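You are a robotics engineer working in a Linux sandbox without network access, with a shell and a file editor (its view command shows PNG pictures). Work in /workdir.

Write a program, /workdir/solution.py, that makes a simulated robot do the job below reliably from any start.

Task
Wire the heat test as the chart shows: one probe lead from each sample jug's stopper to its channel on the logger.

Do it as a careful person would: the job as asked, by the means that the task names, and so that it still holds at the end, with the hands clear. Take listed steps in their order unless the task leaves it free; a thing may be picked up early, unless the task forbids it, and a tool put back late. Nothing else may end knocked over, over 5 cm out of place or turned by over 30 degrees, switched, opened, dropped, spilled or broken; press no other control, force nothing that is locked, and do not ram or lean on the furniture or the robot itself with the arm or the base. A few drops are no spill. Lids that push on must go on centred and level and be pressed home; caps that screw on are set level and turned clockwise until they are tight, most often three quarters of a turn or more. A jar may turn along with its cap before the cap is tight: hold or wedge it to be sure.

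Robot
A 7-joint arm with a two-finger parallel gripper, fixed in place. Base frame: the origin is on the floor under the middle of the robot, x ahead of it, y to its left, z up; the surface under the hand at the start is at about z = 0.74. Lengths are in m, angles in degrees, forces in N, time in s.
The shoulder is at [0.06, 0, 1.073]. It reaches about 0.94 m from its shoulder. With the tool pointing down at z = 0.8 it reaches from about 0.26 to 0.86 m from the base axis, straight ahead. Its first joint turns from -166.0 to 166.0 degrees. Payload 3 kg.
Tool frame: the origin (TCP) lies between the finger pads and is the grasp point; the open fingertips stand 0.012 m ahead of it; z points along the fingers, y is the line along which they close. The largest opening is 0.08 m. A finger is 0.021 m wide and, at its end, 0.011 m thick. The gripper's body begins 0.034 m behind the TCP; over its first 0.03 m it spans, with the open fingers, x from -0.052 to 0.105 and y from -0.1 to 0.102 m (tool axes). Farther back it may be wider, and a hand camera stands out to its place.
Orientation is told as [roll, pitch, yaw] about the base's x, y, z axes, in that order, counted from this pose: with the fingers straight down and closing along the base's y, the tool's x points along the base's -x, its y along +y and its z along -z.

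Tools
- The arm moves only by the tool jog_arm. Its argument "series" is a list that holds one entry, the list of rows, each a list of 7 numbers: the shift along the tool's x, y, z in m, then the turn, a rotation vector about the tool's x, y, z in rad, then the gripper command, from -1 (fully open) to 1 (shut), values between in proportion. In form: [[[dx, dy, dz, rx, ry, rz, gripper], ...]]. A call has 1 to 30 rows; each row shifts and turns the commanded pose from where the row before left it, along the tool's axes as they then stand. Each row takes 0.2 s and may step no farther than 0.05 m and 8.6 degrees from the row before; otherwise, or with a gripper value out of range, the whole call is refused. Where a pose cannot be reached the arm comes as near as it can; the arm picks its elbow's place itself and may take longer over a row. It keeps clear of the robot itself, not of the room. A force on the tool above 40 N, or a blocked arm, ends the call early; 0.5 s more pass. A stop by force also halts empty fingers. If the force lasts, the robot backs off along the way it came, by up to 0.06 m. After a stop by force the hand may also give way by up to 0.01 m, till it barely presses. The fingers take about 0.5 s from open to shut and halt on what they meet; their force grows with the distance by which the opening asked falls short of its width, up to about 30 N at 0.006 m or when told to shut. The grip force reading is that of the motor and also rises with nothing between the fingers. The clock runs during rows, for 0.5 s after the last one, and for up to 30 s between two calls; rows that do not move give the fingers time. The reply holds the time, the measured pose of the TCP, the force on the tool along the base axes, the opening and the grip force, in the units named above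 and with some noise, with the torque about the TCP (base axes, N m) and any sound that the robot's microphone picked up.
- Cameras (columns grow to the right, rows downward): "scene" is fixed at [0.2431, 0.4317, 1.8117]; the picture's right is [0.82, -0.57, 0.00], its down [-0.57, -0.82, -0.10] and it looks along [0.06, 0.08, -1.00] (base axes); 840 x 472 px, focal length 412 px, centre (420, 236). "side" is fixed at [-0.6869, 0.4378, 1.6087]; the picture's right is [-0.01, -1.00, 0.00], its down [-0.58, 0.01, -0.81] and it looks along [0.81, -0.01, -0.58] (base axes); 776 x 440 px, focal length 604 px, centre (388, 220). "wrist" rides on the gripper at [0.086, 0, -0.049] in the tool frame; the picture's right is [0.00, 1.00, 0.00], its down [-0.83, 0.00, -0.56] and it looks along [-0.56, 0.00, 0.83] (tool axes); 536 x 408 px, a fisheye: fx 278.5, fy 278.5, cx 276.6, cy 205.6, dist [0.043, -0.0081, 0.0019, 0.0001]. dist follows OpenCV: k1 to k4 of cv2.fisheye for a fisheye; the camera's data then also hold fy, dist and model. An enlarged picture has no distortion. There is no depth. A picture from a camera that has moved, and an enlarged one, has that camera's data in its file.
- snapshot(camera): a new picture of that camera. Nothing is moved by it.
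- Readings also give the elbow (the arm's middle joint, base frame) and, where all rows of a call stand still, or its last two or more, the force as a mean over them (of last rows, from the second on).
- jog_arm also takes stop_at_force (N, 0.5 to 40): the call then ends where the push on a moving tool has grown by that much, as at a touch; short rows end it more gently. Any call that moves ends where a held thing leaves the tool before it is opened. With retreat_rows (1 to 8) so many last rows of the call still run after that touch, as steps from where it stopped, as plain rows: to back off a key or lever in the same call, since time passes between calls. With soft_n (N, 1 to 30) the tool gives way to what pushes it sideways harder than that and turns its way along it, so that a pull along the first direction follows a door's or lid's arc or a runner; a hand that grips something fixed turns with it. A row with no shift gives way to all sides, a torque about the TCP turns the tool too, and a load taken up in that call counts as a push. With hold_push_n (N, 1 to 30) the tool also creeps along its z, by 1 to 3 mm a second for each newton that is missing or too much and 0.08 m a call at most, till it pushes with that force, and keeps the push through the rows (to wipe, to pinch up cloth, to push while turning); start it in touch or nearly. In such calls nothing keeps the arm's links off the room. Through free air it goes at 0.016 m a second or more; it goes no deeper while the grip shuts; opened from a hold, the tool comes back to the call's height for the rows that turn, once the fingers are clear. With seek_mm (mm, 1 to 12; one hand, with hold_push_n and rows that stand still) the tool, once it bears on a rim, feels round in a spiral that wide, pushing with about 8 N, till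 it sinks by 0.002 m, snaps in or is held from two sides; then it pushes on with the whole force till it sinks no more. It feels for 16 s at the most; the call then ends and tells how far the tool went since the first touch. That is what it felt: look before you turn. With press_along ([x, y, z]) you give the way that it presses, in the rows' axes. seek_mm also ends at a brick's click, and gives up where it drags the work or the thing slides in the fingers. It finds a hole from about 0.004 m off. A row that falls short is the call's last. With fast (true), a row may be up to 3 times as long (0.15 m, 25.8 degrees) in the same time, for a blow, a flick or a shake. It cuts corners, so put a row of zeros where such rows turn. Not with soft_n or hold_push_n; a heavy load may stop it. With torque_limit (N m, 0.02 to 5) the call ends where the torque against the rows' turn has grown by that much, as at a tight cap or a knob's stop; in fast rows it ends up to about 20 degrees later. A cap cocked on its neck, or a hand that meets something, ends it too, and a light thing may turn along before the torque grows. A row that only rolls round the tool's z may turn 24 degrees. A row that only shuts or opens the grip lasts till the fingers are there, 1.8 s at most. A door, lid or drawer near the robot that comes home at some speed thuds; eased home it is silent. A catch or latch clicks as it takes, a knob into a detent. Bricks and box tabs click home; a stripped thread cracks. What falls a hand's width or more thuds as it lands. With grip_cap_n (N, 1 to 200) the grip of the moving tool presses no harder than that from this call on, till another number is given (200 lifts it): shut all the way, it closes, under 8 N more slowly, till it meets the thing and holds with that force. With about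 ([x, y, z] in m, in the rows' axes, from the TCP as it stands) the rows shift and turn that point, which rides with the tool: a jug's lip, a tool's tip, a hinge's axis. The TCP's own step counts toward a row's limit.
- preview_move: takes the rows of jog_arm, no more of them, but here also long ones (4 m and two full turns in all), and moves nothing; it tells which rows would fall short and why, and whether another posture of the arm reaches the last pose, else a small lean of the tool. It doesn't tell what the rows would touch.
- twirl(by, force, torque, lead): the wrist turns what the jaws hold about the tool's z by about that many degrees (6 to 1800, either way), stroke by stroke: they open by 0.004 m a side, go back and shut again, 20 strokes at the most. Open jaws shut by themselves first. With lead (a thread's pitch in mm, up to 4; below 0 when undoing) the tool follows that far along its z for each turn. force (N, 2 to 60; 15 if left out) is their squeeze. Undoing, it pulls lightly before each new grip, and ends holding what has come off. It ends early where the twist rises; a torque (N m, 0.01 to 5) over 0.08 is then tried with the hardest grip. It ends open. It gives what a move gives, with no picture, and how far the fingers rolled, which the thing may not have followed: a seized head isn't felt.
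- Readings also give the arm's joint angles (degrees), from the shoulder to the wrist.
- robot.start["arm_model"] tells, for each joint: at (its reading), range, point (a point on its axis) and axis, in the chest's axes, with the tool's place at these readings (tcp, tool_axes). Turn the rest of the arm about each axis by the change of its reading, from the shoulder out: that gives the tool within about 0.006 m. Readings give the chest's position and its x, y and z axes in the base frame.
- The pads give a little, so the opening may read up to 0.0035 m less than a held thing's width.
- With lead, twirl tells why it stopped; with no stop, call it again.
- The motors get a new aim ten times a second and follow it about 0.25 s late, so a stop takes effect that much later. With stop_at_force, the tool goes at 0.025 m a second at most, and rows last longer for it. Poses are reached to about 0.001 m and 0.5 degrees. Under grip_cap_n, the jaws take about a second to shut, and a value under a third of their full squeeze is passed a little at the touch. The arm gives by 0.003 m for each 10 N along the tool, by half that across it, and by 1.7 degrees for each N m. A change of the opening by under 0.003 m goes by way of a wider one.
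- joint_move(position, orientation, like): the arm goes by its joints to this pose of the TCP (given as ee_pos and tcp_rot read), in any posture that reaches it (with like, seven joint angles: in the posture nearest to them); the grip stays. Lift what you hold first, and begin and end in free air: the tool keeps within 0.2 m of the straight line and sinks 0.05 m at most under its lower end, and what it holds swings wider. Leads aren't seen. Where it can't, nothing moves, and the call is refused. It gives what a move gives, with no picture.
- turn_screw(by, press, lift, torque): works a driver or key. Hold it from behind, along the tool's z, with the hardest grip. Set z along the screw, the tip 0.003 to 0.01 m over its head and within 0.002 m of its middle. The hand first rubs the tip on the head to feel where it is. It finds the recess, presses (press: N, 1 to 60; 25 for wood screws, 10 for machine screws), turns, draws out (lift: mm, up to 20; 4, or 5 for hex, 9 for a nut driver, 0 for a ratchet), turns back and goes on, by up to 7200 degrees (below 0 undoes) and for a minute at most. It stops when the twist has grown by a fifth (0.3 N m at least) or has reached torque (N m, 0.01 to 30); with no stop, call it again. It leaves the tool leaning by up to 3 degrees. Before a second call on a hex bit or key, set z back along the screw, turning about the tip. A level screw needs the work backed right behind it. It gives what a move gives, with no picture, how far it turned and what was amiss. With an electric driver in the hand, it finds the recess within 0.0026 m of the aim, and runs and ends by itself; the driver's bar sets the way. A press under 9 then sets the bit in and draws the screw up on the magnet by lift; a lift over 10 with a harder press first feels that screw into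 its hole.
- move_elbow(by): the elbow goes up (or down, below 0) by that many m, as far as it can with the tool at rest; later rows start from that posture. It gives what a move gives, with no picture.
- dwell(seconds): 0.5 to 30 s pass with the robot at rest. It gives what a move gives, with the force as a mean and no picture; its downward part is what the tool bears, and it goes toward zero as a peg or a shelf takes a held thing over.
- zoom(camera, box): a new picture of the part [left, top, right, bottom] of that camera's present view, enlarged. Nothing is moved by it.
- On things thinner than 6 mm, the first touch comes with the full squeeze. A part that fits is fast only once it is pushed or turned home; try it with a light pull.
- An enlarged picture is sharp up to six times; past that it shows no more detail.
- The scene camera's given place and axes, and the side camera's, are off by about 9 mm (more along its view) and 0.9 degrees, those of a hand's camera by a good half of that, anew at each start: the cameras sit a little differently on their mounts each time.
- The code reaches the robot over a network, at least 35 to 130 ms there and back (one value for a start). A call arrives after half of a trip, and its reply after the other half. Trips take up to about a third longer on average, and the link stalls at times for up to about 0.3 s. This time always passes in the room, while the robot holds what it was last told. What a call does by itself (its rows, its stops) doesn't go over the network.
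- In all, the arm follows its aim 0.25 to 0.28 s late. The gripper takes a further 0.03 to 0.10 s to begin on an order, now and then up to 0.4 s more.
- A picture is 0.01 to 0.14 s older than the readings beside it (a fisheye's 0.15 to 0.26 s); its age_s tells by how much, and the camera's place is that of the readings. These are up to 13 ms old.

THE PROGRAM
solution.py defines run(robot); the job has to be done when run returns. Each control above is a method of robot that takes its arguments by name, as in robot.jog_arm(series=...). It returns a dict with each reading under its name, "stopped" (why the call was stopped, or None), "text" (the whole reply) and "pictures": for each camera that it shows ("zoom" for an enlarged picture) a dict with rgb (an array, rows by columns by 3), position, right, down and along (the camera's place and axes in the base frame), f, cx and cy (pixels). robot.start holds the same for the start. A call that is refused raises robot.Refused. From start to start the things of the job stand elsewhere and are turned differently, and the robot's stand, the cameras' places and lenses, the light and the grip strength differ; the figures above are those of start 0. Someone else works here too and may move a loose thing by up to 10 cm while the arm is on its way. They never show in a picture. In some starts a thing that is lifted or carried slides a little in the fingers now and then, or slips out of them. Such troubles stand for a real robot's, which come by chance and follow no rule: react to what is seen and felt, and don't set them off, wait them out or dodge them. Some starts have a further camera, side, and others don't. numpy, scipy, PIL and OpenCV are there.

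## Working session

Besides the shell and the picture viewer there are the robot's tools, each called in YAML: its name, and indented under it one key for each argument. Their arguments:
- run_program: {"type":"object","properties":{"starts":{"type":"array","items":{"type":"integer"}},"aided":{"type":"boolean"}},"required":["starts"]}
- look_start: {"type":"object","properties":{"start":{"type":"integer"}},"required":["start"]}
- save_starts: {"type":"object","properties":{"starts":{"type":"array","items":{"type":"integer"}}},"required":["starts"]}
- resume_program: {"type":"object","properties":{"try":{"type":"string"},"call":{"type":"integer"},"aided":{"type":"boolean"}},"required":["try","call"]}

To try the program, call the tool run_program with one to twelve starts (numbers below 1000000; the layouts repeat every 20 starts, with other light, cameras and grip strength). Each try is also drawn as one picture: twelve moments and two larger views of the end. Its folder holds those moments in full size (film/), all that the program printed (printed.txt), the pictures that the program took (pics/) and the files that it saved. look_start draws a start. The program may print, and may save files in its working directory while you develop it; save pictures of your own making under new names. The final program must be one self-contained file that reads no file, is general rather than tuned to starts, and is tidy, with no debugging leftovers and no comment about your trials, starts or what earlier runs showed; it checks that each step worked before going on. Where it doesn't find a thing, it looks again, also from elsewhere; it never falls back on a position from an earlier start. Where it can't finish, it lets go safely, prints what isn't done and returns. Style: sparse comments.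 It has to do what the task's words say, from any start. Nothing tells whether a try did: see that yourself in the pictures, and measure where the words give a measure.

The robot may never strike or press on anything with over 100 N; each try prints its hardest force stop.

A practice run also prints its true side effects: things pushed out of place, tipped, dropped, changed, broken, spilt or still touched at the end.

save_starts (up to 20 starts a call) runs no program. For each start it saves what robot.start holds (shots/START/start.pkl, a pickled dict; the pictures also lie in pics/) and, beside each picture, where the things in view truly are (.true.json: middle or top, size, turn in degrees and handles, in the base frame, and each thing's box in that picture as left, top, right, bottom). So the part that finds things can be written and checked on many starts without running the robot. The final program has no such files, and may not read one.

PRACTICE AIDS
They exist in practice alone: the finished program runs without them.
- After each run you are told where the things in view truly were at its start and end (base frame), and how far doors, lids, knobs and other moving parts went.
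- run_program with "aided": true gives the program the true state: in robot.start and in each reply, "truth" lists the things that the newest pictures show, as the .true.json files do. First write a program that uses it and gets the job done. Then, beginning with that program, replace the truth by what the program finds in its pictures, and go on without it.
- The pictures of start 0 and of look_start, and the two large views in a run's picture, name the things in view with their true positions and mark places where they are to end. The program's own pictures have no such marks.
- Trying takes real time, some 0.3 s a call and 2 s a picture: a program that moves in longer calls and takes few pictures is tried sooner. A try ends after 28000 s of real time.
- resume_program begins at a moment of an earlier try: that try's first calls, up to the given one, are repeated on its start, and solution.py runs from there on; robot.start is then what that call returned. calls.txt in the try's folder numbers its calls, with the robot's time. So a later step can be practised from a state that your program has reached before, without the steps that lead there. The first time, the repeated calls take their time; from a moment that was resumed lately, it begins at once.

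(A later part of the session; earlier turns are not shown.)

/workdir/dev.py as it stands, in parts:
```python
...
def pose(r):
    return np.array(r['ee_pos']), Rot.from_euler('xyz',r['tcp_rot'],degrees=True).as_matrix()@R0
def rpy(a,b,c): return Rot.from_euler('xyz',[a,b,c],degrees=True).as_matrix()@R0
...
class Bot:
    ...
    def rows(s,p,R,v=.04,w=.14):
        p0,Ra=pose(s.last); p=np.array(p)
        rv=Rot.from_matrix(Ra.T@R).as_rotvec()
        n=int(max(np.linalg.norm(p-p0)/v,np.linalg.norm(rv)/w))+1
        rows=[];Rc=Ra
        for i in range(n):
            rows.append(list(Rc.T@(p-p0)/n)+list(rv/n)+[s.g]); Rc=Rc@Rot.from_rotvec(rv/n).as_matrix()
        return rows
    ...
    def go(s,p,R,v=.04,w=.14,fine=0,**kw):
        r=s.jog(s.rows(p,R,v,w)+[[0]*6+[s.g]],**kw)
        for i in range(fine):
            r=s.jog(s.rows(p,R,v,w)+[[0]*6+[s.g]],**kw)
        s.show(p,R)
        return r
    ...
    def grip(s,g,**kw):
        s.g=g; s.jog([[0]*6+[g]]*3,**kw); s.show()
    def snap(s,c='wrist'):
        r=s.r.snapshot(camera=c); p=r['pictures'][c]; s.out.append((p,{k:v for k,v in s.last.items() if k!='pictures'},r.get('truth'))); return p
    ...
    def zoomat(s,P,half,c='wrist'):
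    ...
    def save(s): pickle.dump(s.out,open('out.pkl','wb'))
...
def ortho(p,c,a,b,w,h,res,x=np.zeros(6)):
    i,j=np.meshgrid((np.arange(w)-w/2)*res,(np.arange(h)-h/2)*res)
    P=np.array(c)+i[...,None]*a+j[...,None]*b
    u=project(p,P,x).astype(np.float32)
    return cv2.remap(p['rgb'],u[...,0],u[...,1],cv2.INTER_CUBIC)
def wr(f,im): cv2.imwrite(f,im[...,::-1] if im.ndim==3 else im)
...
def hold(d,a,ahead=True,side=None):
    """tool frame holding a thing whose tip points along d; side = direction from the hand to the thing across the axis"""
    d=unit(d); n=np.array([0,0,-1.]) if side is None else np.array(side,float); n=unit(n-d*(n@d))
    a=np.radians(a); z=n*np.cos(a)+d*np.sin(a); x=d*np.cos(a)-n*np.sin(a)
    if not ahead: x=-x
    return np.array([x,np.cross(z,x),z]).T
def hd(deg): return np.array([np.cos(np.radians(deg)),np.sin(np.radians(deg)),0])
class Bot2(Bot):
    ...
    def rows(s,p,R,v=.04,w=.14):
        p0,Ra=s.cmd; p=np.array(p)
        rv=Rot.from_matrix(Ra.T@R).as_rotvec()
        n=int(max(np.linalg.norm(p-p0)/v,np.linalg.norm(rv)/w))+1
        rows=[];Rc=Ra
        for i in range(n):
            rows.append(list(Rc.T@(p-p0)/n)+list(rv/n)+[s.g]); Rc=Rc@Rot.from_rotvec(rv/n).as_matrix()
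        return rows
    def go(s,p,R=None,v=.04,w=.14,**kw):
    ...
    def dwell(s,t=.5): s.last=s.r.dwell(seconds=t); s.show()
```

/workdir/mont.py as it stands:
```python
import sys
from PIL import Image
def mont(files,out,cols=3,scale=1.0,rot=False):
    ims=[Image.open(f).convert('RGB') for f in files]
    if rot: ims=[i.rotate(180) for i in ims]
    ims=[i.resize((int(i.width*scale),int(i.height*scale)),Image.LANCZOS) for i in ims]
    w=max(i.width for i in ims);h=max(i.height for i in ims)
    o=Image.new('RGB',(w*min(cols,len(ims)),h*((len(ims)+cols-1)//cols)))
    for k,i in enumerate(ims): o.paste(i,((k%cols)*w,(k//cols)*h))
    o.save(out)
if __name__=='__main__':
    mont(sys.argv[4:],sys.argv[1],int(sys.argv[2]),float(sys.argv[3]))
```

View /workdir/v/a.png

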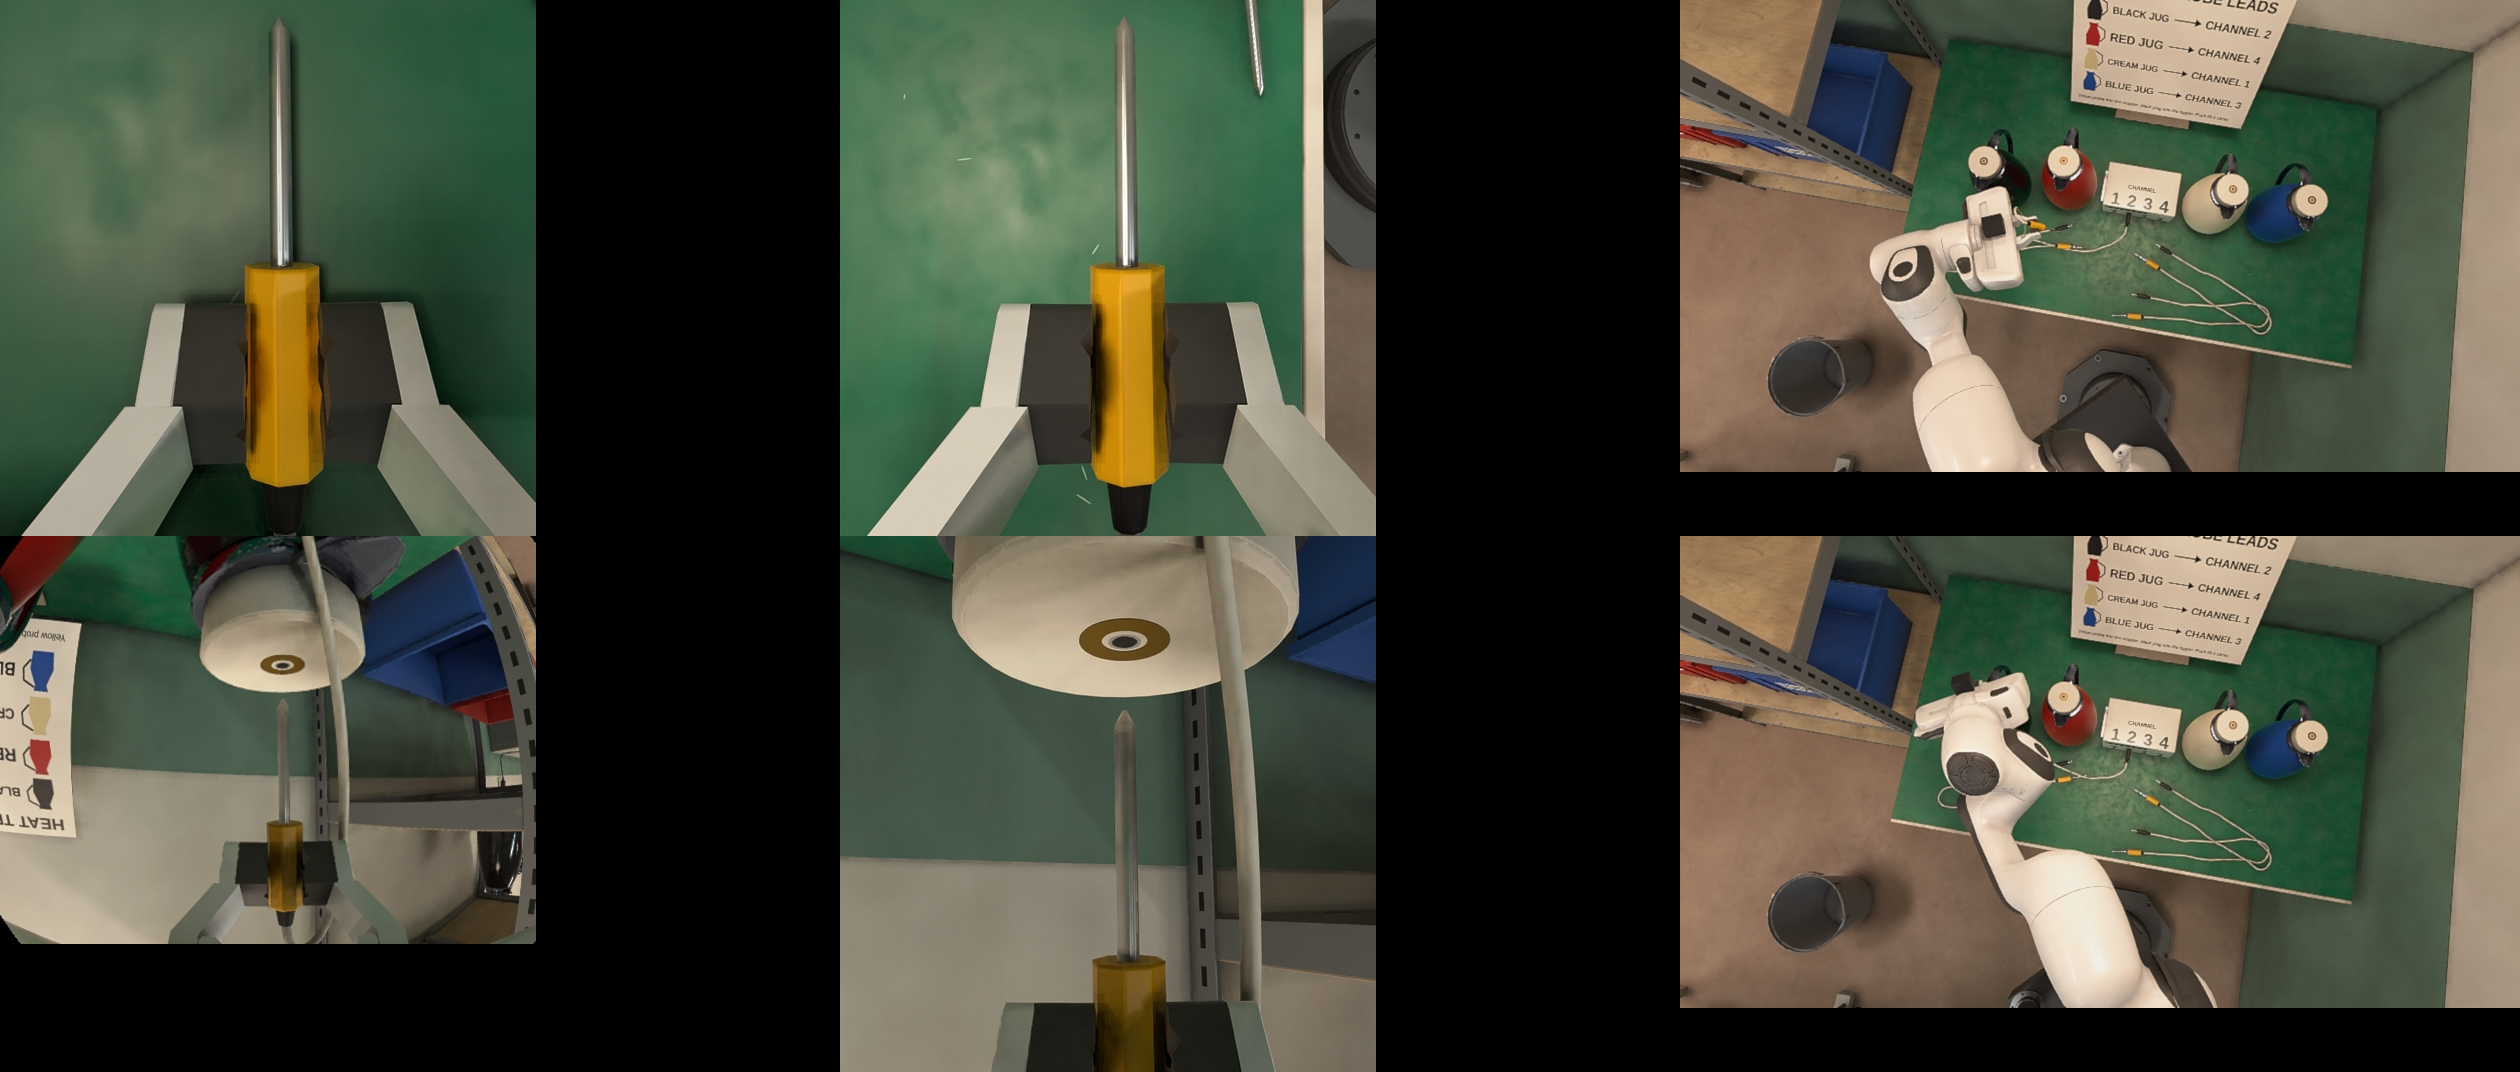

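View /workdir/v/b.png

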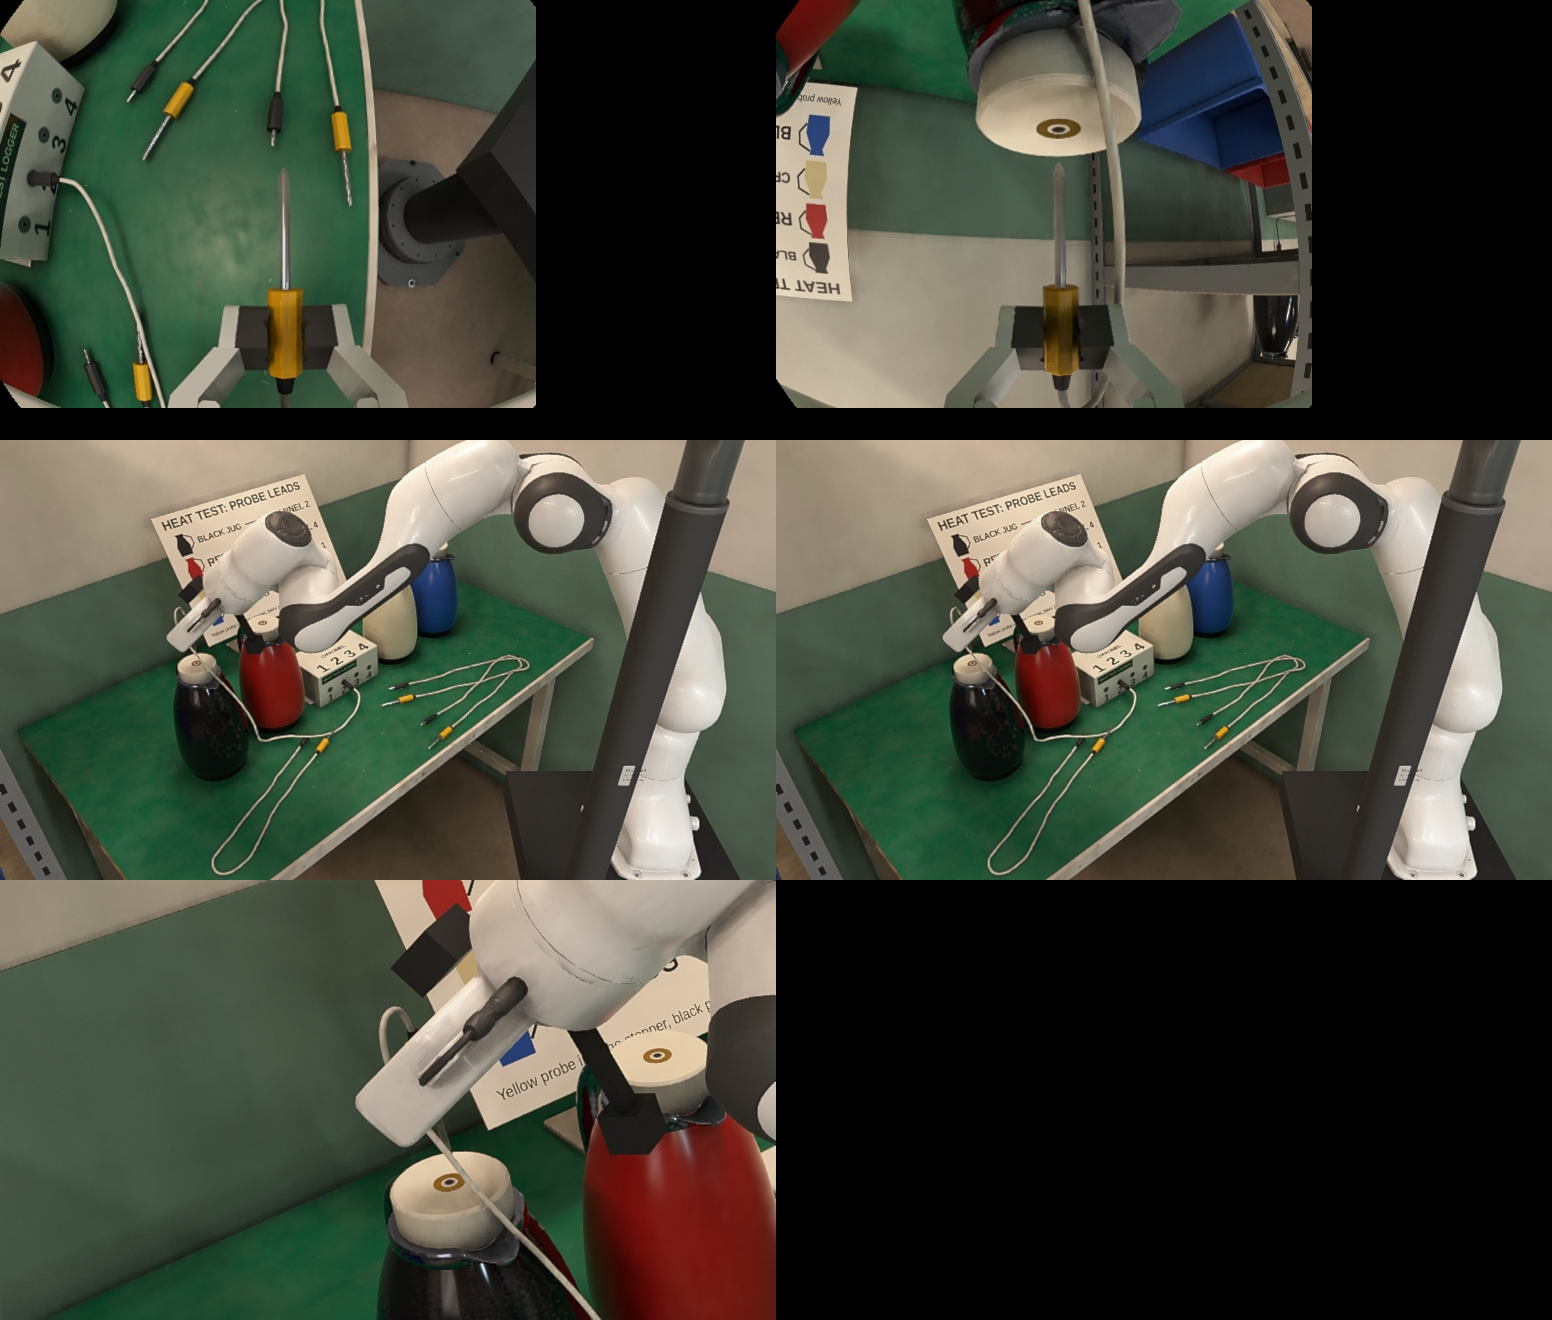

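```bash
cd /workdir; cat runs/007_start0/printed.txt | sed -n 17,28p| cut -c1-250; tail -3 runs/007_start0/calls.txt;  cat > solution.py <<'EOF'
import sys; sys.path.insert(0,'/workdir')
from dev import *
def run(robot):
    b=Bot2(robot); b.g=1
    Z=np.array([0,0,1.])
    def info():
        p=pose(b.last)[0]; r=b.last
        f=np.array(r.get('mean force',r['ft_force']))
        print('##',p*1000,'F',f,r['moment'],[l for l in r['text'].split('\n')[11:] if 'chest' not in l],r['stopped'], r.get('heard'))
    sh=b.show
    b.show=lambda *a:None
    b.go(b.cmd[0]-Z*.012); b.dwell(); info()
    b.zoomat(b.cmd[0]-Z*.06,50)
    for i in range(14):
        b.go(b.cmd[0]-Z*.005,v=.0025,stop_at_force=8); info(); b.dwell(); info()
        if b.last['mean force'][2]>20: break
        if i in(2,8): b.zoomat(b.cmd[0]-Z*.035,120)
    for i in range(8):
        b.go(b.cmd[0]-Z*.002); info(); b.dwell(); info()
        if b.last['mean force'][2]>20: break
    b.zoomat(b.cmd[0]-Z*.035,120)
    b.go(b.cmd[0]+Z*.005); info(); b.dwell(); info()
    b.grip(.4)
    b.snap()
    b.go(b.cmd[0]-b.cmd[1][:,2]*.05,v=.02);info()
    b.snap()
    b.go(b.cmd[0]-b.cmd[1][:,2]*.05,v=.02);info()
    b.snap()
    b.zoomat(np.array([.2,.79,1]),100,'side')
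    b.save()
EOF
```

```text
## u v z [  0.0707 -26.9408  10.4   ] F [0.6364 3.3234 0.2   ] [0.02, -0.02, -0.06] []
## u v z [  0.0707 -26.9408  10.4   ] F [ 1.195   2.5809 -0.4   ] [0.0, -0.01, -0.03] []
## u v z [ -0.1414 -19.6576  10.7   ] F [ 3.0406 -8.556   0.8   ] [-0.08, 0.02, -0.13] []
## u v z [ -0.0707 -19.5869  10.7   ] F [ 3.6557 -8.0539  1.14  ] [-0.06, 0.01, -0.09] []
92.4 [0.396 0.538 0.787] [0.3, 45.0, -134.7]  F [-0.1, -0.3, 0.3] w 0.0246 0.1 q [47.5, 38.7, 8.7, 110.2, -142.2, 17.2, -34.0] {'mean force': [-0.22, -0.08, 0.04]}
93.5 [0.3723 0.515  0.8234] [0.2, 45.2, -134.7] err [-0.2569  0.7431  1.2447] [ 0.0422 -0.2411  0.1583] F [-0.2, -0.3, -0.1] w 0.0246 0.2 q [47.6, 30.1, 9.2, 118.7, -141.5, 17.4, -33.2] {}
95.7 [0.373  0.5152 0.9419] [0.2, 45.1, -134.7] err [ 0.4431  0.9431 -0.2553] [-0.0288 -0.1707  0.1585] F [-0.9, 0.9, 0.3] w 0.0246 0.1 q [52.5, 15.3, 1.0, 123.2, -118.2, 7.0, -56.0] {}
98.7 [0.2047 0.4484 0.8957] [-0.5, 44.9, 138.8] err [-0.4511  0.6228 -0.8   ] [ 0.3324 -0.1573  0.1532] F [-0.1, 0.1, 1.2] w 0.0314 0.1 q [74.0, 18.3, 11.1, 124.0, -40.2, 73.8, -29.2] {}
99.9 [0.2057 0.4483 0.7951] [-0.4, 45.2, 138.7] err [ 0.5489  0.5228 -1.4   ] [ 0.081  -0.3364 -0.0167] F [0.4, 1.0, 0.3] w 0.0314 0.0 q [74.2, 31.5, 9.8, 121.3, -45.3, 66.7, -21.6] {}
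101.0 [0.2058 0.4479 0.7953] [-0.3, 45.1, 138.8]  F [0.0, 0.2, 0.1] w 0.0314 0.0 q [74.1, 31.4, 9.8, 121.5, -45.3, 66.6, -21.7] {'mean force': [-0.19, -0.29, 0.25]}
101.8 [0.2058 0.4483 0.7603] [-0.3, 45.2, 138.7] err [ 0.6489  0.5228 -2.2   ] [ 0.0278 -0.2899 -0.0875] F [0.1, -1.1, -0.4] w 0.0314 0.1 q [74.5, 36.4, 9.1, 119.4, -47.0, 64.6, -19.3] {}
STOPPED stopped in row 5: the force on the tool changed by as much as was asked; the commanded pose now lies on the row's line, as far along as the tool got
118 118.2 s snapshot
119 118.3 s snapshot
120 118.3 s zoom
```

resume_program:
  try: "007_start0"
  call: 116

```text
start 0: the program ran to its end; ended at 156 s after 48 calls; force stops 0; side effects: none; picture: runs/008_start0/film.png
truly, at the start (base frame, m): probe lead middle [0.082, 0.586, 0.743]; temperature probe middle [0.221, 0.435, 0.746], turned 49.0 degrees; jack plug middle [0.239, 0.486, 0.746], turned 49.0 degrees; probe lead middle [0.07, 0.678, 0.743]; temperature probe middle [0.236, 0.57, 0.746], turned 51.0 degrees; jack plug middle [0.251, 0.622, 0.746], turned 76.0 degrees; probe lead middle [0.432, 0.225, 0.743]; temperature probe middle [0.255, 0.34, 0.746], turned 52.0 degrees; jack plug middle [0.313, 0.36, 0.746], turned 44.0 degrees; probe lead middle [0.481, 0.247, 0.743]; temperature probe middle [0.378, 0.426, 0.746], turned -157.0 degrees; jack plug middle [0.433, 0.424, 0.746], turned -157.0 degrees; sample jug middle [0.711, 0.349, 0.862], turned -129.0 degrees; sample jug middle [0.594, 0.459, 0.862], turned -135.0 degrees
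truly, at the end (base frame, m): probe lead middle [0.21, 0.665, 0.843]; temperature probe middle [0.192, 0.792, 0.982], turned -102.0 degrees; jack plug middle [0.402, 0.543, 0.776], turned 136.0 degrees; probe lead middle [0.069, 0.673, 0.742]; temperature probe middle [0.24, 0.565, 0.747], turned -121.0 degrees; jack plug middle [0.251, 0.622, 0.746], turned 160.0 degrees; probe lead middle [0.432, 0.225, 0.743]; temperature probe middle [0.255, 0.34, 0.746], turned 52.0 degrees; jack plug middle [0.313, 0.36, 0.746], turned 44.0 degrees; probe lead middle [0.481, 0.247, 0.743]; temperature probe middle [0.378, 0.426, 0.746], turned -157.0 degrees; jack plug middle [0.433, 0.424, 0.746], turned -157.0 degrees; sample jug middle [0.206, 0.804, 0.862], turned -138.0 degrees; sample jug middle [0.342, 0.71, 0.862], turned -135.0 degrees
0.5] [0.0, 0.0, 0.0] [] None None
## [ 189.7  781.7 1046.9] F [ 0.13  0.   -0.47] [0.02, 0.0, 0.02] [] None None
## [ 189.2  782.3 1041.5] F [ 1.1 -0.2  0.4] [-0.03, -0.03, 0.0] [] None None
## [ 189.2  782.4 1041.6] F [0.16 0.08 0.14] [0.01, -0.01, -0.04] [] None None
## [ 189.1  782.3 1036.6] F [ 0.2 -0.1 -0.8] [0.0, 0.04, 0.01] [] None None
## [ 189.1  782.3 1036.7] F [ 0.09 -0.18 -0.21] [-0.01, -0.02, -0.04] [] None None
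## [ 189.1  782.2 1031.7] F [-0.2 -0.7 -0.5] [-0.04, -0.01, 0.03] [] None None
## [ 189.1  782.2 1031.7] F [ 0.13 -0.32 -0.02] [-0.02, -0.02, 0.0] [] None None
## [ 189.2  782.  1027.4] F [-0.7  0.1  1.1] [0.04, -0.01, 0.0] [] None None
## [ 189.2  782.  1027.2] F [-0.42  0.09  1.86] [0.03, -0.01, 0.02] [] None None
## [ 189.   782.1 1022.7] F [0.3 0.4 3.2] [0.08, -0.03, -0.02] [] None None
## [ 189.   782.  1022.7] F [0.44 0.44 2.66] [0.05, -0.03, 0.02] [] None None
## [ 189.2  782.  1020.9] F [ 0.6 -0.4  7.4] [0.0, -0.11, -0.02] [] None None
## [ 189.2  782.  1020.8] F [ 1.05 -0.3   7.76] [0.05, -0.08, 0.01] [] None None
## [ 189.1  782.1 1015.1] F [ 0.6 -1.   5.3] [0.07, -0.04, 0.01] [] None None
## [ 189.1  782.1 1014.9] F [ 0.6  -0.24  5.81] [0.05, -0.06, 0.0] [] None None
## [ 189.1  782.1 1009.1] F [-0.3 -0.1  5.4] [0.09, -0.05, 0.02] [] None None
## [ 189.1  782.1 1009. ] F [ 0.76 -0.02  6.05] [0.03, -0.03, 0.02] [] None None
## [ 189.2  781.9 1004.4] F [0.8 0.3 6.1] [0.05, -0.01, 0.01] [] None None
## [ 189.2  781.9 1004.3] F [ 0.58 -0.12  5.77] [0.07, -0.05, 0.01] [] None None
## [ 189.2  782.2 1002.4] F [-0.1 -2.8  8.4] [0.05, -0.02, -0.03] ['heard: snap'] None snap
## [ 189.2  782.2 1002.4] F [-0.08 -2.89  9.6 ] [0.04, -0.03, -0.02] [] None None
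## [ 189.1  782.  1002.3] F [ 0.8 -1.1 15.5] [0.13, -0.05, -0.01] [] None None
## [ 189.1  782.  1002.2] F [ 1.29 -1.56 16.01] [0.14, -0.11, -0.01] [] None None
## [ 189.1  782.  1002. ] F [ 0.9 -3.2 22.7] [0.19, -0.09, -0.03] [] None None
## [ 189.1  782.  1001.9] F [ 0.77 -2.25 22.66] [0.21, -0.08, 0.0] [] None None
## [ 189.1  782.2 1000.4] F [ 1.1 -1.9 24.4] [0.12, -0.1, -0.05] [] None None
## [ 189.1  782.2 1000.4] F [ 0.66 -2.09 24.09] [0.12, -0.08, -0.02] [] None None
## [ 189.1  782.2 1000.4] F [ 1.  -2.7 17.4] [0.21, -0.08, 0.01] [] None None
## [ 189.1  782.3 1000.4] F [ 0.93 -1.86 17.42] [0.16, -0.11, 0.03] [] None None
## [ 180.2  748.5 1024. ] F [-1.7 -0.7  0. ] [-0.02, -0.01, 0.0] [] None None
## [ 171.9  714.3 1059. ] F [-0.1  0.4 -0.5] [0.03, 0.0, 0.02] [] None None
```

```bash
cd /workdir; cat runs/008_start0/printed.txt | grep -v STOPPED | cut -c1-150; python3 - <<'EOF'
from mont import mont
import glob
f=sorted(glob.glob('runs/008_start0/pics/*.png'))
print(f)
f=[x for x in f if 'zoom' in x]+[x for x in f if 'wrist' in x][-3:]
mont(f,'v/a.png',4,.75)
EOF
```

```text
## [ 189.4  782.  1052.1] F [-0.11 -0.11 -0.25] [-0.01, 0.04, 0.01] [] None None
## [ 189.5  781.8 1046.8] F [ 0.2 -0.9 -0.5] [0.0, 0.0, 0.0] [] None None
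## [ 189.7  781.7 1046.9] F [ 0.13  0.   -0.47] [0.02, 0.0, 0.02] [] None None
## [ 189.2  782.3 1041.5] F [ 1.1 -0.2  0.4] [-0.03, -0.03, 0.0] [] None None
## [ 189.2  782.4 1041.6] F [0.16 0.08 0.14] [0.01, -0.01, -0.04] [] None None
## [ 189.1  782.3 1036.6] F [ 0.2 -0.1 -0.8] [0.0, 0.04, 0.01] [] None None
## [ 189.1  782.3 1036.7] F [ 0.09 -0.18 -0.21] [-0.01, -0.02, -0.04] [] None None
## [ 189.1  782.2 1031.7] F [-0.2 -0.7 -0.5] [-0.04, -0.01, 0.03] [] None None
## [ 189.1  782.2 1031.7] F [ 0.13 -0.32 -0.02] [-0.02, -0.02, 0.0] [] None None
## [ 189.2  782.  1027.4] F [-0.7  0.1  1.1] [0.04, -0.01, 0.0] [] None None
## [ 189.2  782.  1027.2] F [-0.42  0.09  1.86] [0.03, -0.01, 0.02] [] None None
## [ 189.   782.1 1022.7] F [0.3 0.4 3.2] [0.08, -0.03, -0.02] [] None None
## [ 189.   782.  1022.7] F [0.44 0.44 2.66] [0.05, -0.03, 0.02] [] None None
## [ 189.2  782.  1020.9] F [ 0.6 -0.4  7.4] [0.0, -0.11, -0.02] [] None None
## [ 189.2  782.  1020.8] F [ 1.05 -0.3   7.76] [0.05, -0.08, 0.01] [] None None
## [ 189.1  782.1 1015.1] F [ 0.6 -1.   5.3] [0.07, -0.04, 0.01] [] None None
## [ 189.1  782.1 1014.9] F [ 0.6  -0.24  5.81] [0.05, -0.06, 0.0] [] None None
## [ 189.1  782.1 1009.1] F [-0.3 -0.1  5.4] [0.09, -0.05, 0.02] [] None None
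## [ 189.1  782.1 1009. ] F [ 0.76 -0.02  6.05] [0.03, -0.03, 0.02] [] None None
## [ 189.2  781.9 1004.4] F [0.8 0.3 6.1] [0.05, -0.01, 0.01] [] None None
## [ 189.2  781.9 1004.3] F [ 0.58 -0.12  5.77] [0.07, -0.05, 0.01] [] None None
## [ 189.2  782.2 1002.4] F [-0.1 -2.8  8.4] [0.05, -0.02, -0.03] ['heard: snap'] None snap
## [ 189.2  782.2 1002.4] F [-0.08 -2.89  9.6 ] [0.04, -0.03, -0.02] [] None None
## [ 189.1  782.  1002.3] F [ 0.8 -1.1 15.5] [0.13, -0.05, -0.01] [] None None
## [ 189.1  782.  1002.2] F [ 1.29 -1.56 16.01] [0.14, -0.11, -0.01] [] None None
## [ 189.1  782.  1002. ] F [ 0.9 -3.2 22.7] [0.19, -0.09, -0.03] [] None None
## [ 189.1  782.  1001.9] F [ 0.77 -2.25 22.66] [0.21, -0.08, 0.0] [] None None
## [ 189.1  782.2 1000.4] F [ 1.1 -1.9 24.4] [0.12, -0.1, -0.05] [] None None
## [ 189.1  782.2 1000.4] F [ 0.66 -2.09 24.09] [0.12, -0.08, -0.02] [] None None
## [ 189.1  782.2 1000.4] F [ 1.  -2.7 17.4] [0.21, -0.08, 0.01] [] None None
## [ 189.1  782.3 1000.4] F [ 0.93 -1.86 17.42] [0.16, -0.11, 0.03] [] None None
## [ 180.2  748.5 1024. ] F [-1.7 -0.7  0. ] [-0.02, -0.01, 0.0] [] None None
## [ 171.9  714.3 1059. ] F [-0.1  0.4 -0.5] [0.03, 0.0, 0.02] [] None None
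['runs/008_start0/pics/140_zoom.png', 'runs/008_start0/pics/143_wrist.png', 'runs/008_start0/pics/144_zoom.png', 'runs/008_start0/pics/152_wrist.png', 'runs/008_start0/pics/153_zoom.png', 'runs/008_start0/pics/168_wrist.png', 'runs/008_start0/pics/169_zoom.png', 'runs/008_start0/pics/181_wrist.png', 'runs/008_start0/pics/182_zoom.png', 'runs/008_start0/pics/187_wrist.png', 'runs/008_start0/pics/189_wrist.png', 'runs/008_start0/pics/191_wrist.png', 'runs/008_start0/pics/192_side.png', 'runs/008_start0/pics/193_zoom.png']
```

View /workdir/v/a.png

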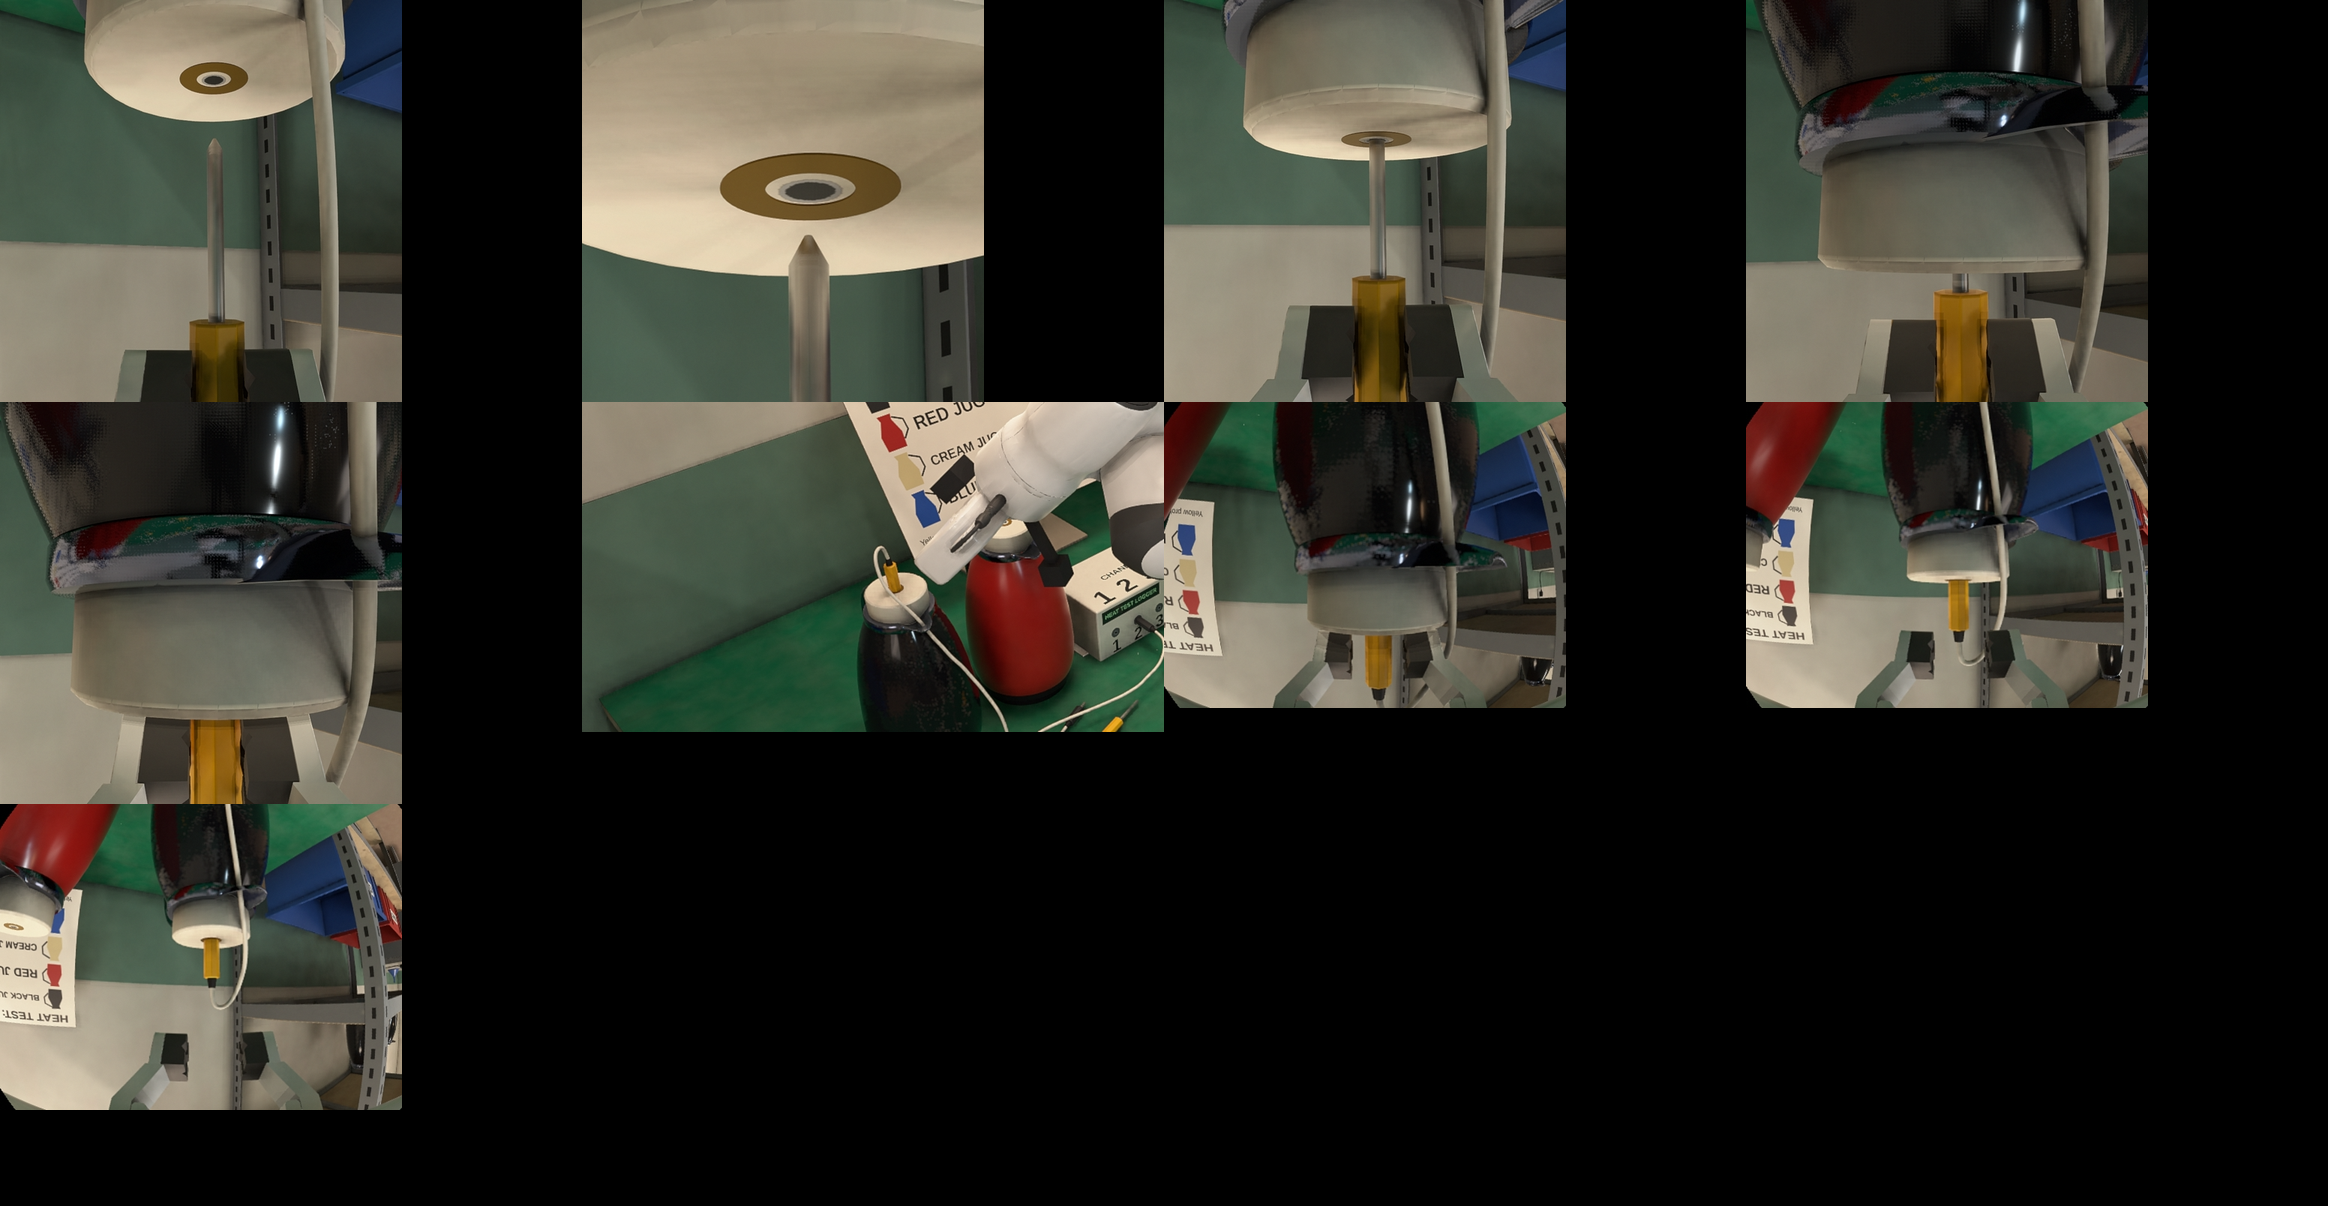

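```bash
cd /workdir; cat > solution.py <<'EOF'
import sys; sys.path.insert(0,'/workdir')
from dev import *
def run(robot):
    b=Bot2(robot); b.g=.2
    P=np.array([.35,.36,1.0])
    for yaw in (0,84,174):
        b.go(P,rpy(0,0,yaw-6 if yaw==0 else yaw)); b.dwell()
        b.zoomat(P+[0,0,.06],150,'scene')
    b.go([.33,.40,1.05],rpy(0,0,45))
    d=hd(135)
    b.go([.42,.33,.95],hold(d,45))
    b.go([.42,.33,.80],hold(d,45));b.snap('scene');b.snap('side')
    S=np.array([.495,.61,.7763]);V=hd(45);Z=np.array([0,0,1.])
    b.go(S-V*.12+Z*.04,hold(V,45),v=.02,w=.1)
    b.go(S-V*.06+Z*.011,hold(V,45),v=.02,w=.1);b.snap('scene');b.snap('side')
    b.go(S-V*.06+Z*.011-hd(-45)*.06,hold(V,45),v=.02,w=.1)
    b.go(S-V*.16+Z*.15,hold(V,45),v=.02,w=.1)
    print(robot.preview_move(series=[b.rows([.33,.4,1.05],rpy(0,0,45),v=1,w=4)])['text'])
    b.go([.33,.4,1.05],rpy(0,0,45))
    b.save()
EOF
```

```text
(no output)
```

run_program:
  starts: [17]

```text
start 17: the program ran to its end; ended at 31 s after 22 calls; force stops 1, the hardest at 44 N; side effects: none; picture: runs/009_start17/film.png
truly, at the start (base frame, m): probe lead middle [0.151, 0.515, 0.741]; temperature probe middle [0.314, 0.392, 0.746], turned -120.0 degrees; jack plug middle [0.324, 0.446, 0.746], turned -120.0 degrees; probe lead middle [0.203, 0.672, 0.742]; temperature probe middle [0.356, 0.536, 0.746], turned -126.0 degrees; jack plug middle [0.371, 0.589, 0.746], turned 86.0 degrees; probe lead middle [0.601, 0.144, 0.743]; temperature probe middle [0.435, 0.268, 0.747], turned 49.0 degrees; jack plug middle [0.488, 0.284, 0.746], turned 32.0 degrees; probe lead middle [0.614, 0.17, 0.743]; temperature probe middle [0.522, 0.351, 0.746], turned 21.0 degrees; jack plug middle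 [0.576, 0.353, 0.746], turned 20.0 degrees; sample jug middle [0.458, 0.688, 0.862], turned -137.0 degrees; sample jug middle [0.317, 0.765, 0.862], turned -135.0 degrees; sample jug middle [0.703, 0.42, 0.862], turned -135.0 degrees
truly, at the end (base frame, m): probe lead middle [0.151, 0.515, 0.741]; temperature probe middle [0.314, 0.392, 0.746], turned -120.0 degrees; jack plug middle [0.324, 0.446, 0.746], turned -120.0 degrees; probe lead middle [0.203, 0.672, 0.742]; temperature probe middle [0.356, 0.536, 0.746], turned -126.0 degrees; jack plug middle [0.371, 0.589, 0.746], turned 86.0 degrees; probe lead middle [0.601, 0.144, 0.743]; temperature probe middle [0.435, 0.268, 0.747], turned 49.0 degrees; jack plug middle [0.488, 0.284, 0.746], turned 32.0 degrees; probe lead middle [0.614, 0.17, 0.743]; temperature probe middle [0.522, 0.351, 0.746], turned 21.0 degrees; jack plug middle [0.576, 0.353, 0.746], turned 20.0 degrees; sample jug middle [0.458, 0.688, 0.862], turned -137.0 degrees; sample jug middle [0.317, 0.765, 0.862], turned -135.0 degrees; sample jug middle [0.703, 0.42, 0.862], turned -135.0 degrees
 [0.0, 0.0, 174.2] err [ 0.6 -0.1 -0.3] [0.  0.  0.2] F [0.1, -0.2, -0.1] w 0.0323 0.1 q [68.6, -9.6, -17.4, 140.4, -3.8, 48.8, -120.3] {}
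10.7 [0.3506 0.3599 0.9997] [0.0, 0.0, 174.0]  F [0.2, -0.2, 0.7] w 0.0323 0.1 q [68.5, -9.6, -17.3, 140.4, -3.8, 48.8, -120.1] {'mean force': [-0.05, 0.05, 0.0]}
14.7 [0.3304 0.4002 1.0491] [-0.2, -0.2, 44.8] err [ 0.4  0.2 -0.9] [-0.0005 -0.2828 -0.2003] F [-0.4, 0.3, 0.0] w 0.0323 0.0 q [57.3, -9.6, -1.2, 133.0, -0.5, 56.5, 11.6] {}
17.9 [0.4195 0.3304 0.9498] [0.1, 45.0, -45.2] err [-0.5  0.4 -0.2] [ 0.0499 -0.0501 -0.2707] F [-0.4, -1.0, -0.2] w 0.0323 0.0 q [47.4, 8.8, -18.8, 130.0, 50.3, 68.1, 42.7] {}
19.2 [0.4202 0.3307 0.8005] [0.2, 45.1, -44.9] err [0.2 0.7 0.5] [ 0.1706 -0.0291 -0.0415] F [1.2, 0.7, 0.8] w 0.0323 0.0 q [43.9, 28.9, -13.6, 126.3, 61.7, 60.4, 27.0] {}
23.3 [0.4093 0.5248 0.8161] [0.0, 44.8, -135.2] err [-0.8472 -0.3472 -0.2   ] [-0.1412  0.1417 -0.2   ] F [1.1, -0.3, 0.8] w 0.0323 0.0 q [96.1, 44.9, -35.9, 107.0, 163.3, 6.3, 50.4] {}
24.7 [0.4479 0.5627 0.7904] [0.3, 44.9, -135.6] err [-4.6736 -4.8736  3.1   ] [-0.2213 -0.0783 -0.8119] F [-17.6, -15.2, 9.8] w 0.0322 0.0 q [93.1, 56.0, -34.6, 94.5, 147.5, 4.4, 71.0] {}
STOPPED stopped in row 3: the force on the tool passed its limit at 44 N (the readings are from after the stop); the commanded pose is now the measured one
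26.0 [0.4438 0.5665 0.7905] [1.6, 44.9, -137.1] err [ 33.6528 -43.5      3.2   ] [-0.8847 -0.714  -3.2303] F [-0.6, -1.1, 0.6] w 0.0354 1.8 q [94.0, 57.5, -35.1, 92.5, 148.8, 1.1, 72.2] {'stops so far': '1, the hardest at 44 N', 'stopped in row 3': 'the force on the tool passed its limit at 44 N (the readings are from after the stop); the commanded pose is now the measured one'}
28.4 [0.3839 0.4959 0.9254] [-0.3, 44.8, -134.5] err [ 2.0371 -0.9629 -0.9   ] [0.0076 0.2917 0.7118] F [0.1, 0.0, 0.0] w 0.0321 0.0 q [110.8, 29.0, -47.1, 119.2, 143.2, 1.0, 66.8] {'stops so far': '1, the hardest at 44 N'}
would fall short: row 1 (row 1: joint 5, 6 at its end (1 is at the shoulder); short by 0.104 m and 113.0 degrees; another posture of the arm reaches the last pose)
30.9 [0.3665 0.4596 0.9703] [-24.0, 29.3, 148.8] err [ 36.5  59.6 -79.7] [-30.1255 -31.212  105.7326] F [0.4, 0.3, 1.3] w 0.0321 0.0 q [108.1, 31.8, -45.9, 104.9, 162.8, -32.7, 108.7] {'out of reach, approached as far as the arm can': 'row 9 (row 9: joint 5, 6 at its end (1 is at the shoulder); short by 0.004 m and 4.0 degrees)', 'stops so far': '1, the hardest at 44 N'}
```

```bash
cd /workdir; cat > t.py <<'EOF'
from dev import *
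out=pickle.load(open('runs/009_start17/out.pkl','rb'))
ims=[]
for i,ax in ((0,1),(1,0),(2,1)):
    p,r,_=out[i];pp,R=pose(r)
    a=R[:,ax]
    im=ortho(p,pp-R[:,2]*.07,a,R[:,2],560,440,.0005).copy()
    for k in range(0,560,40): im[::4,k]=(255,0,0) if k!=280 else (0,255,255)
    for k in range(0,440,40): im[k,::4]=(255,0,0) if k!=360 else (0,255,255)
    ims.append(im)
wr('v/a.png',np.hstack(ims))
wr('v/b.png',np.vstack([np.hstack([out[3][0]['rgb'][:440,:776],out[4][0]['rgb'][:440,:776]]),np.hstack([out[5][0]['rgb'][:440,:776],out[6][0]['rgb'][:440,:776]])]))
EOF
python3 t.py
```

```text
(no output)
```

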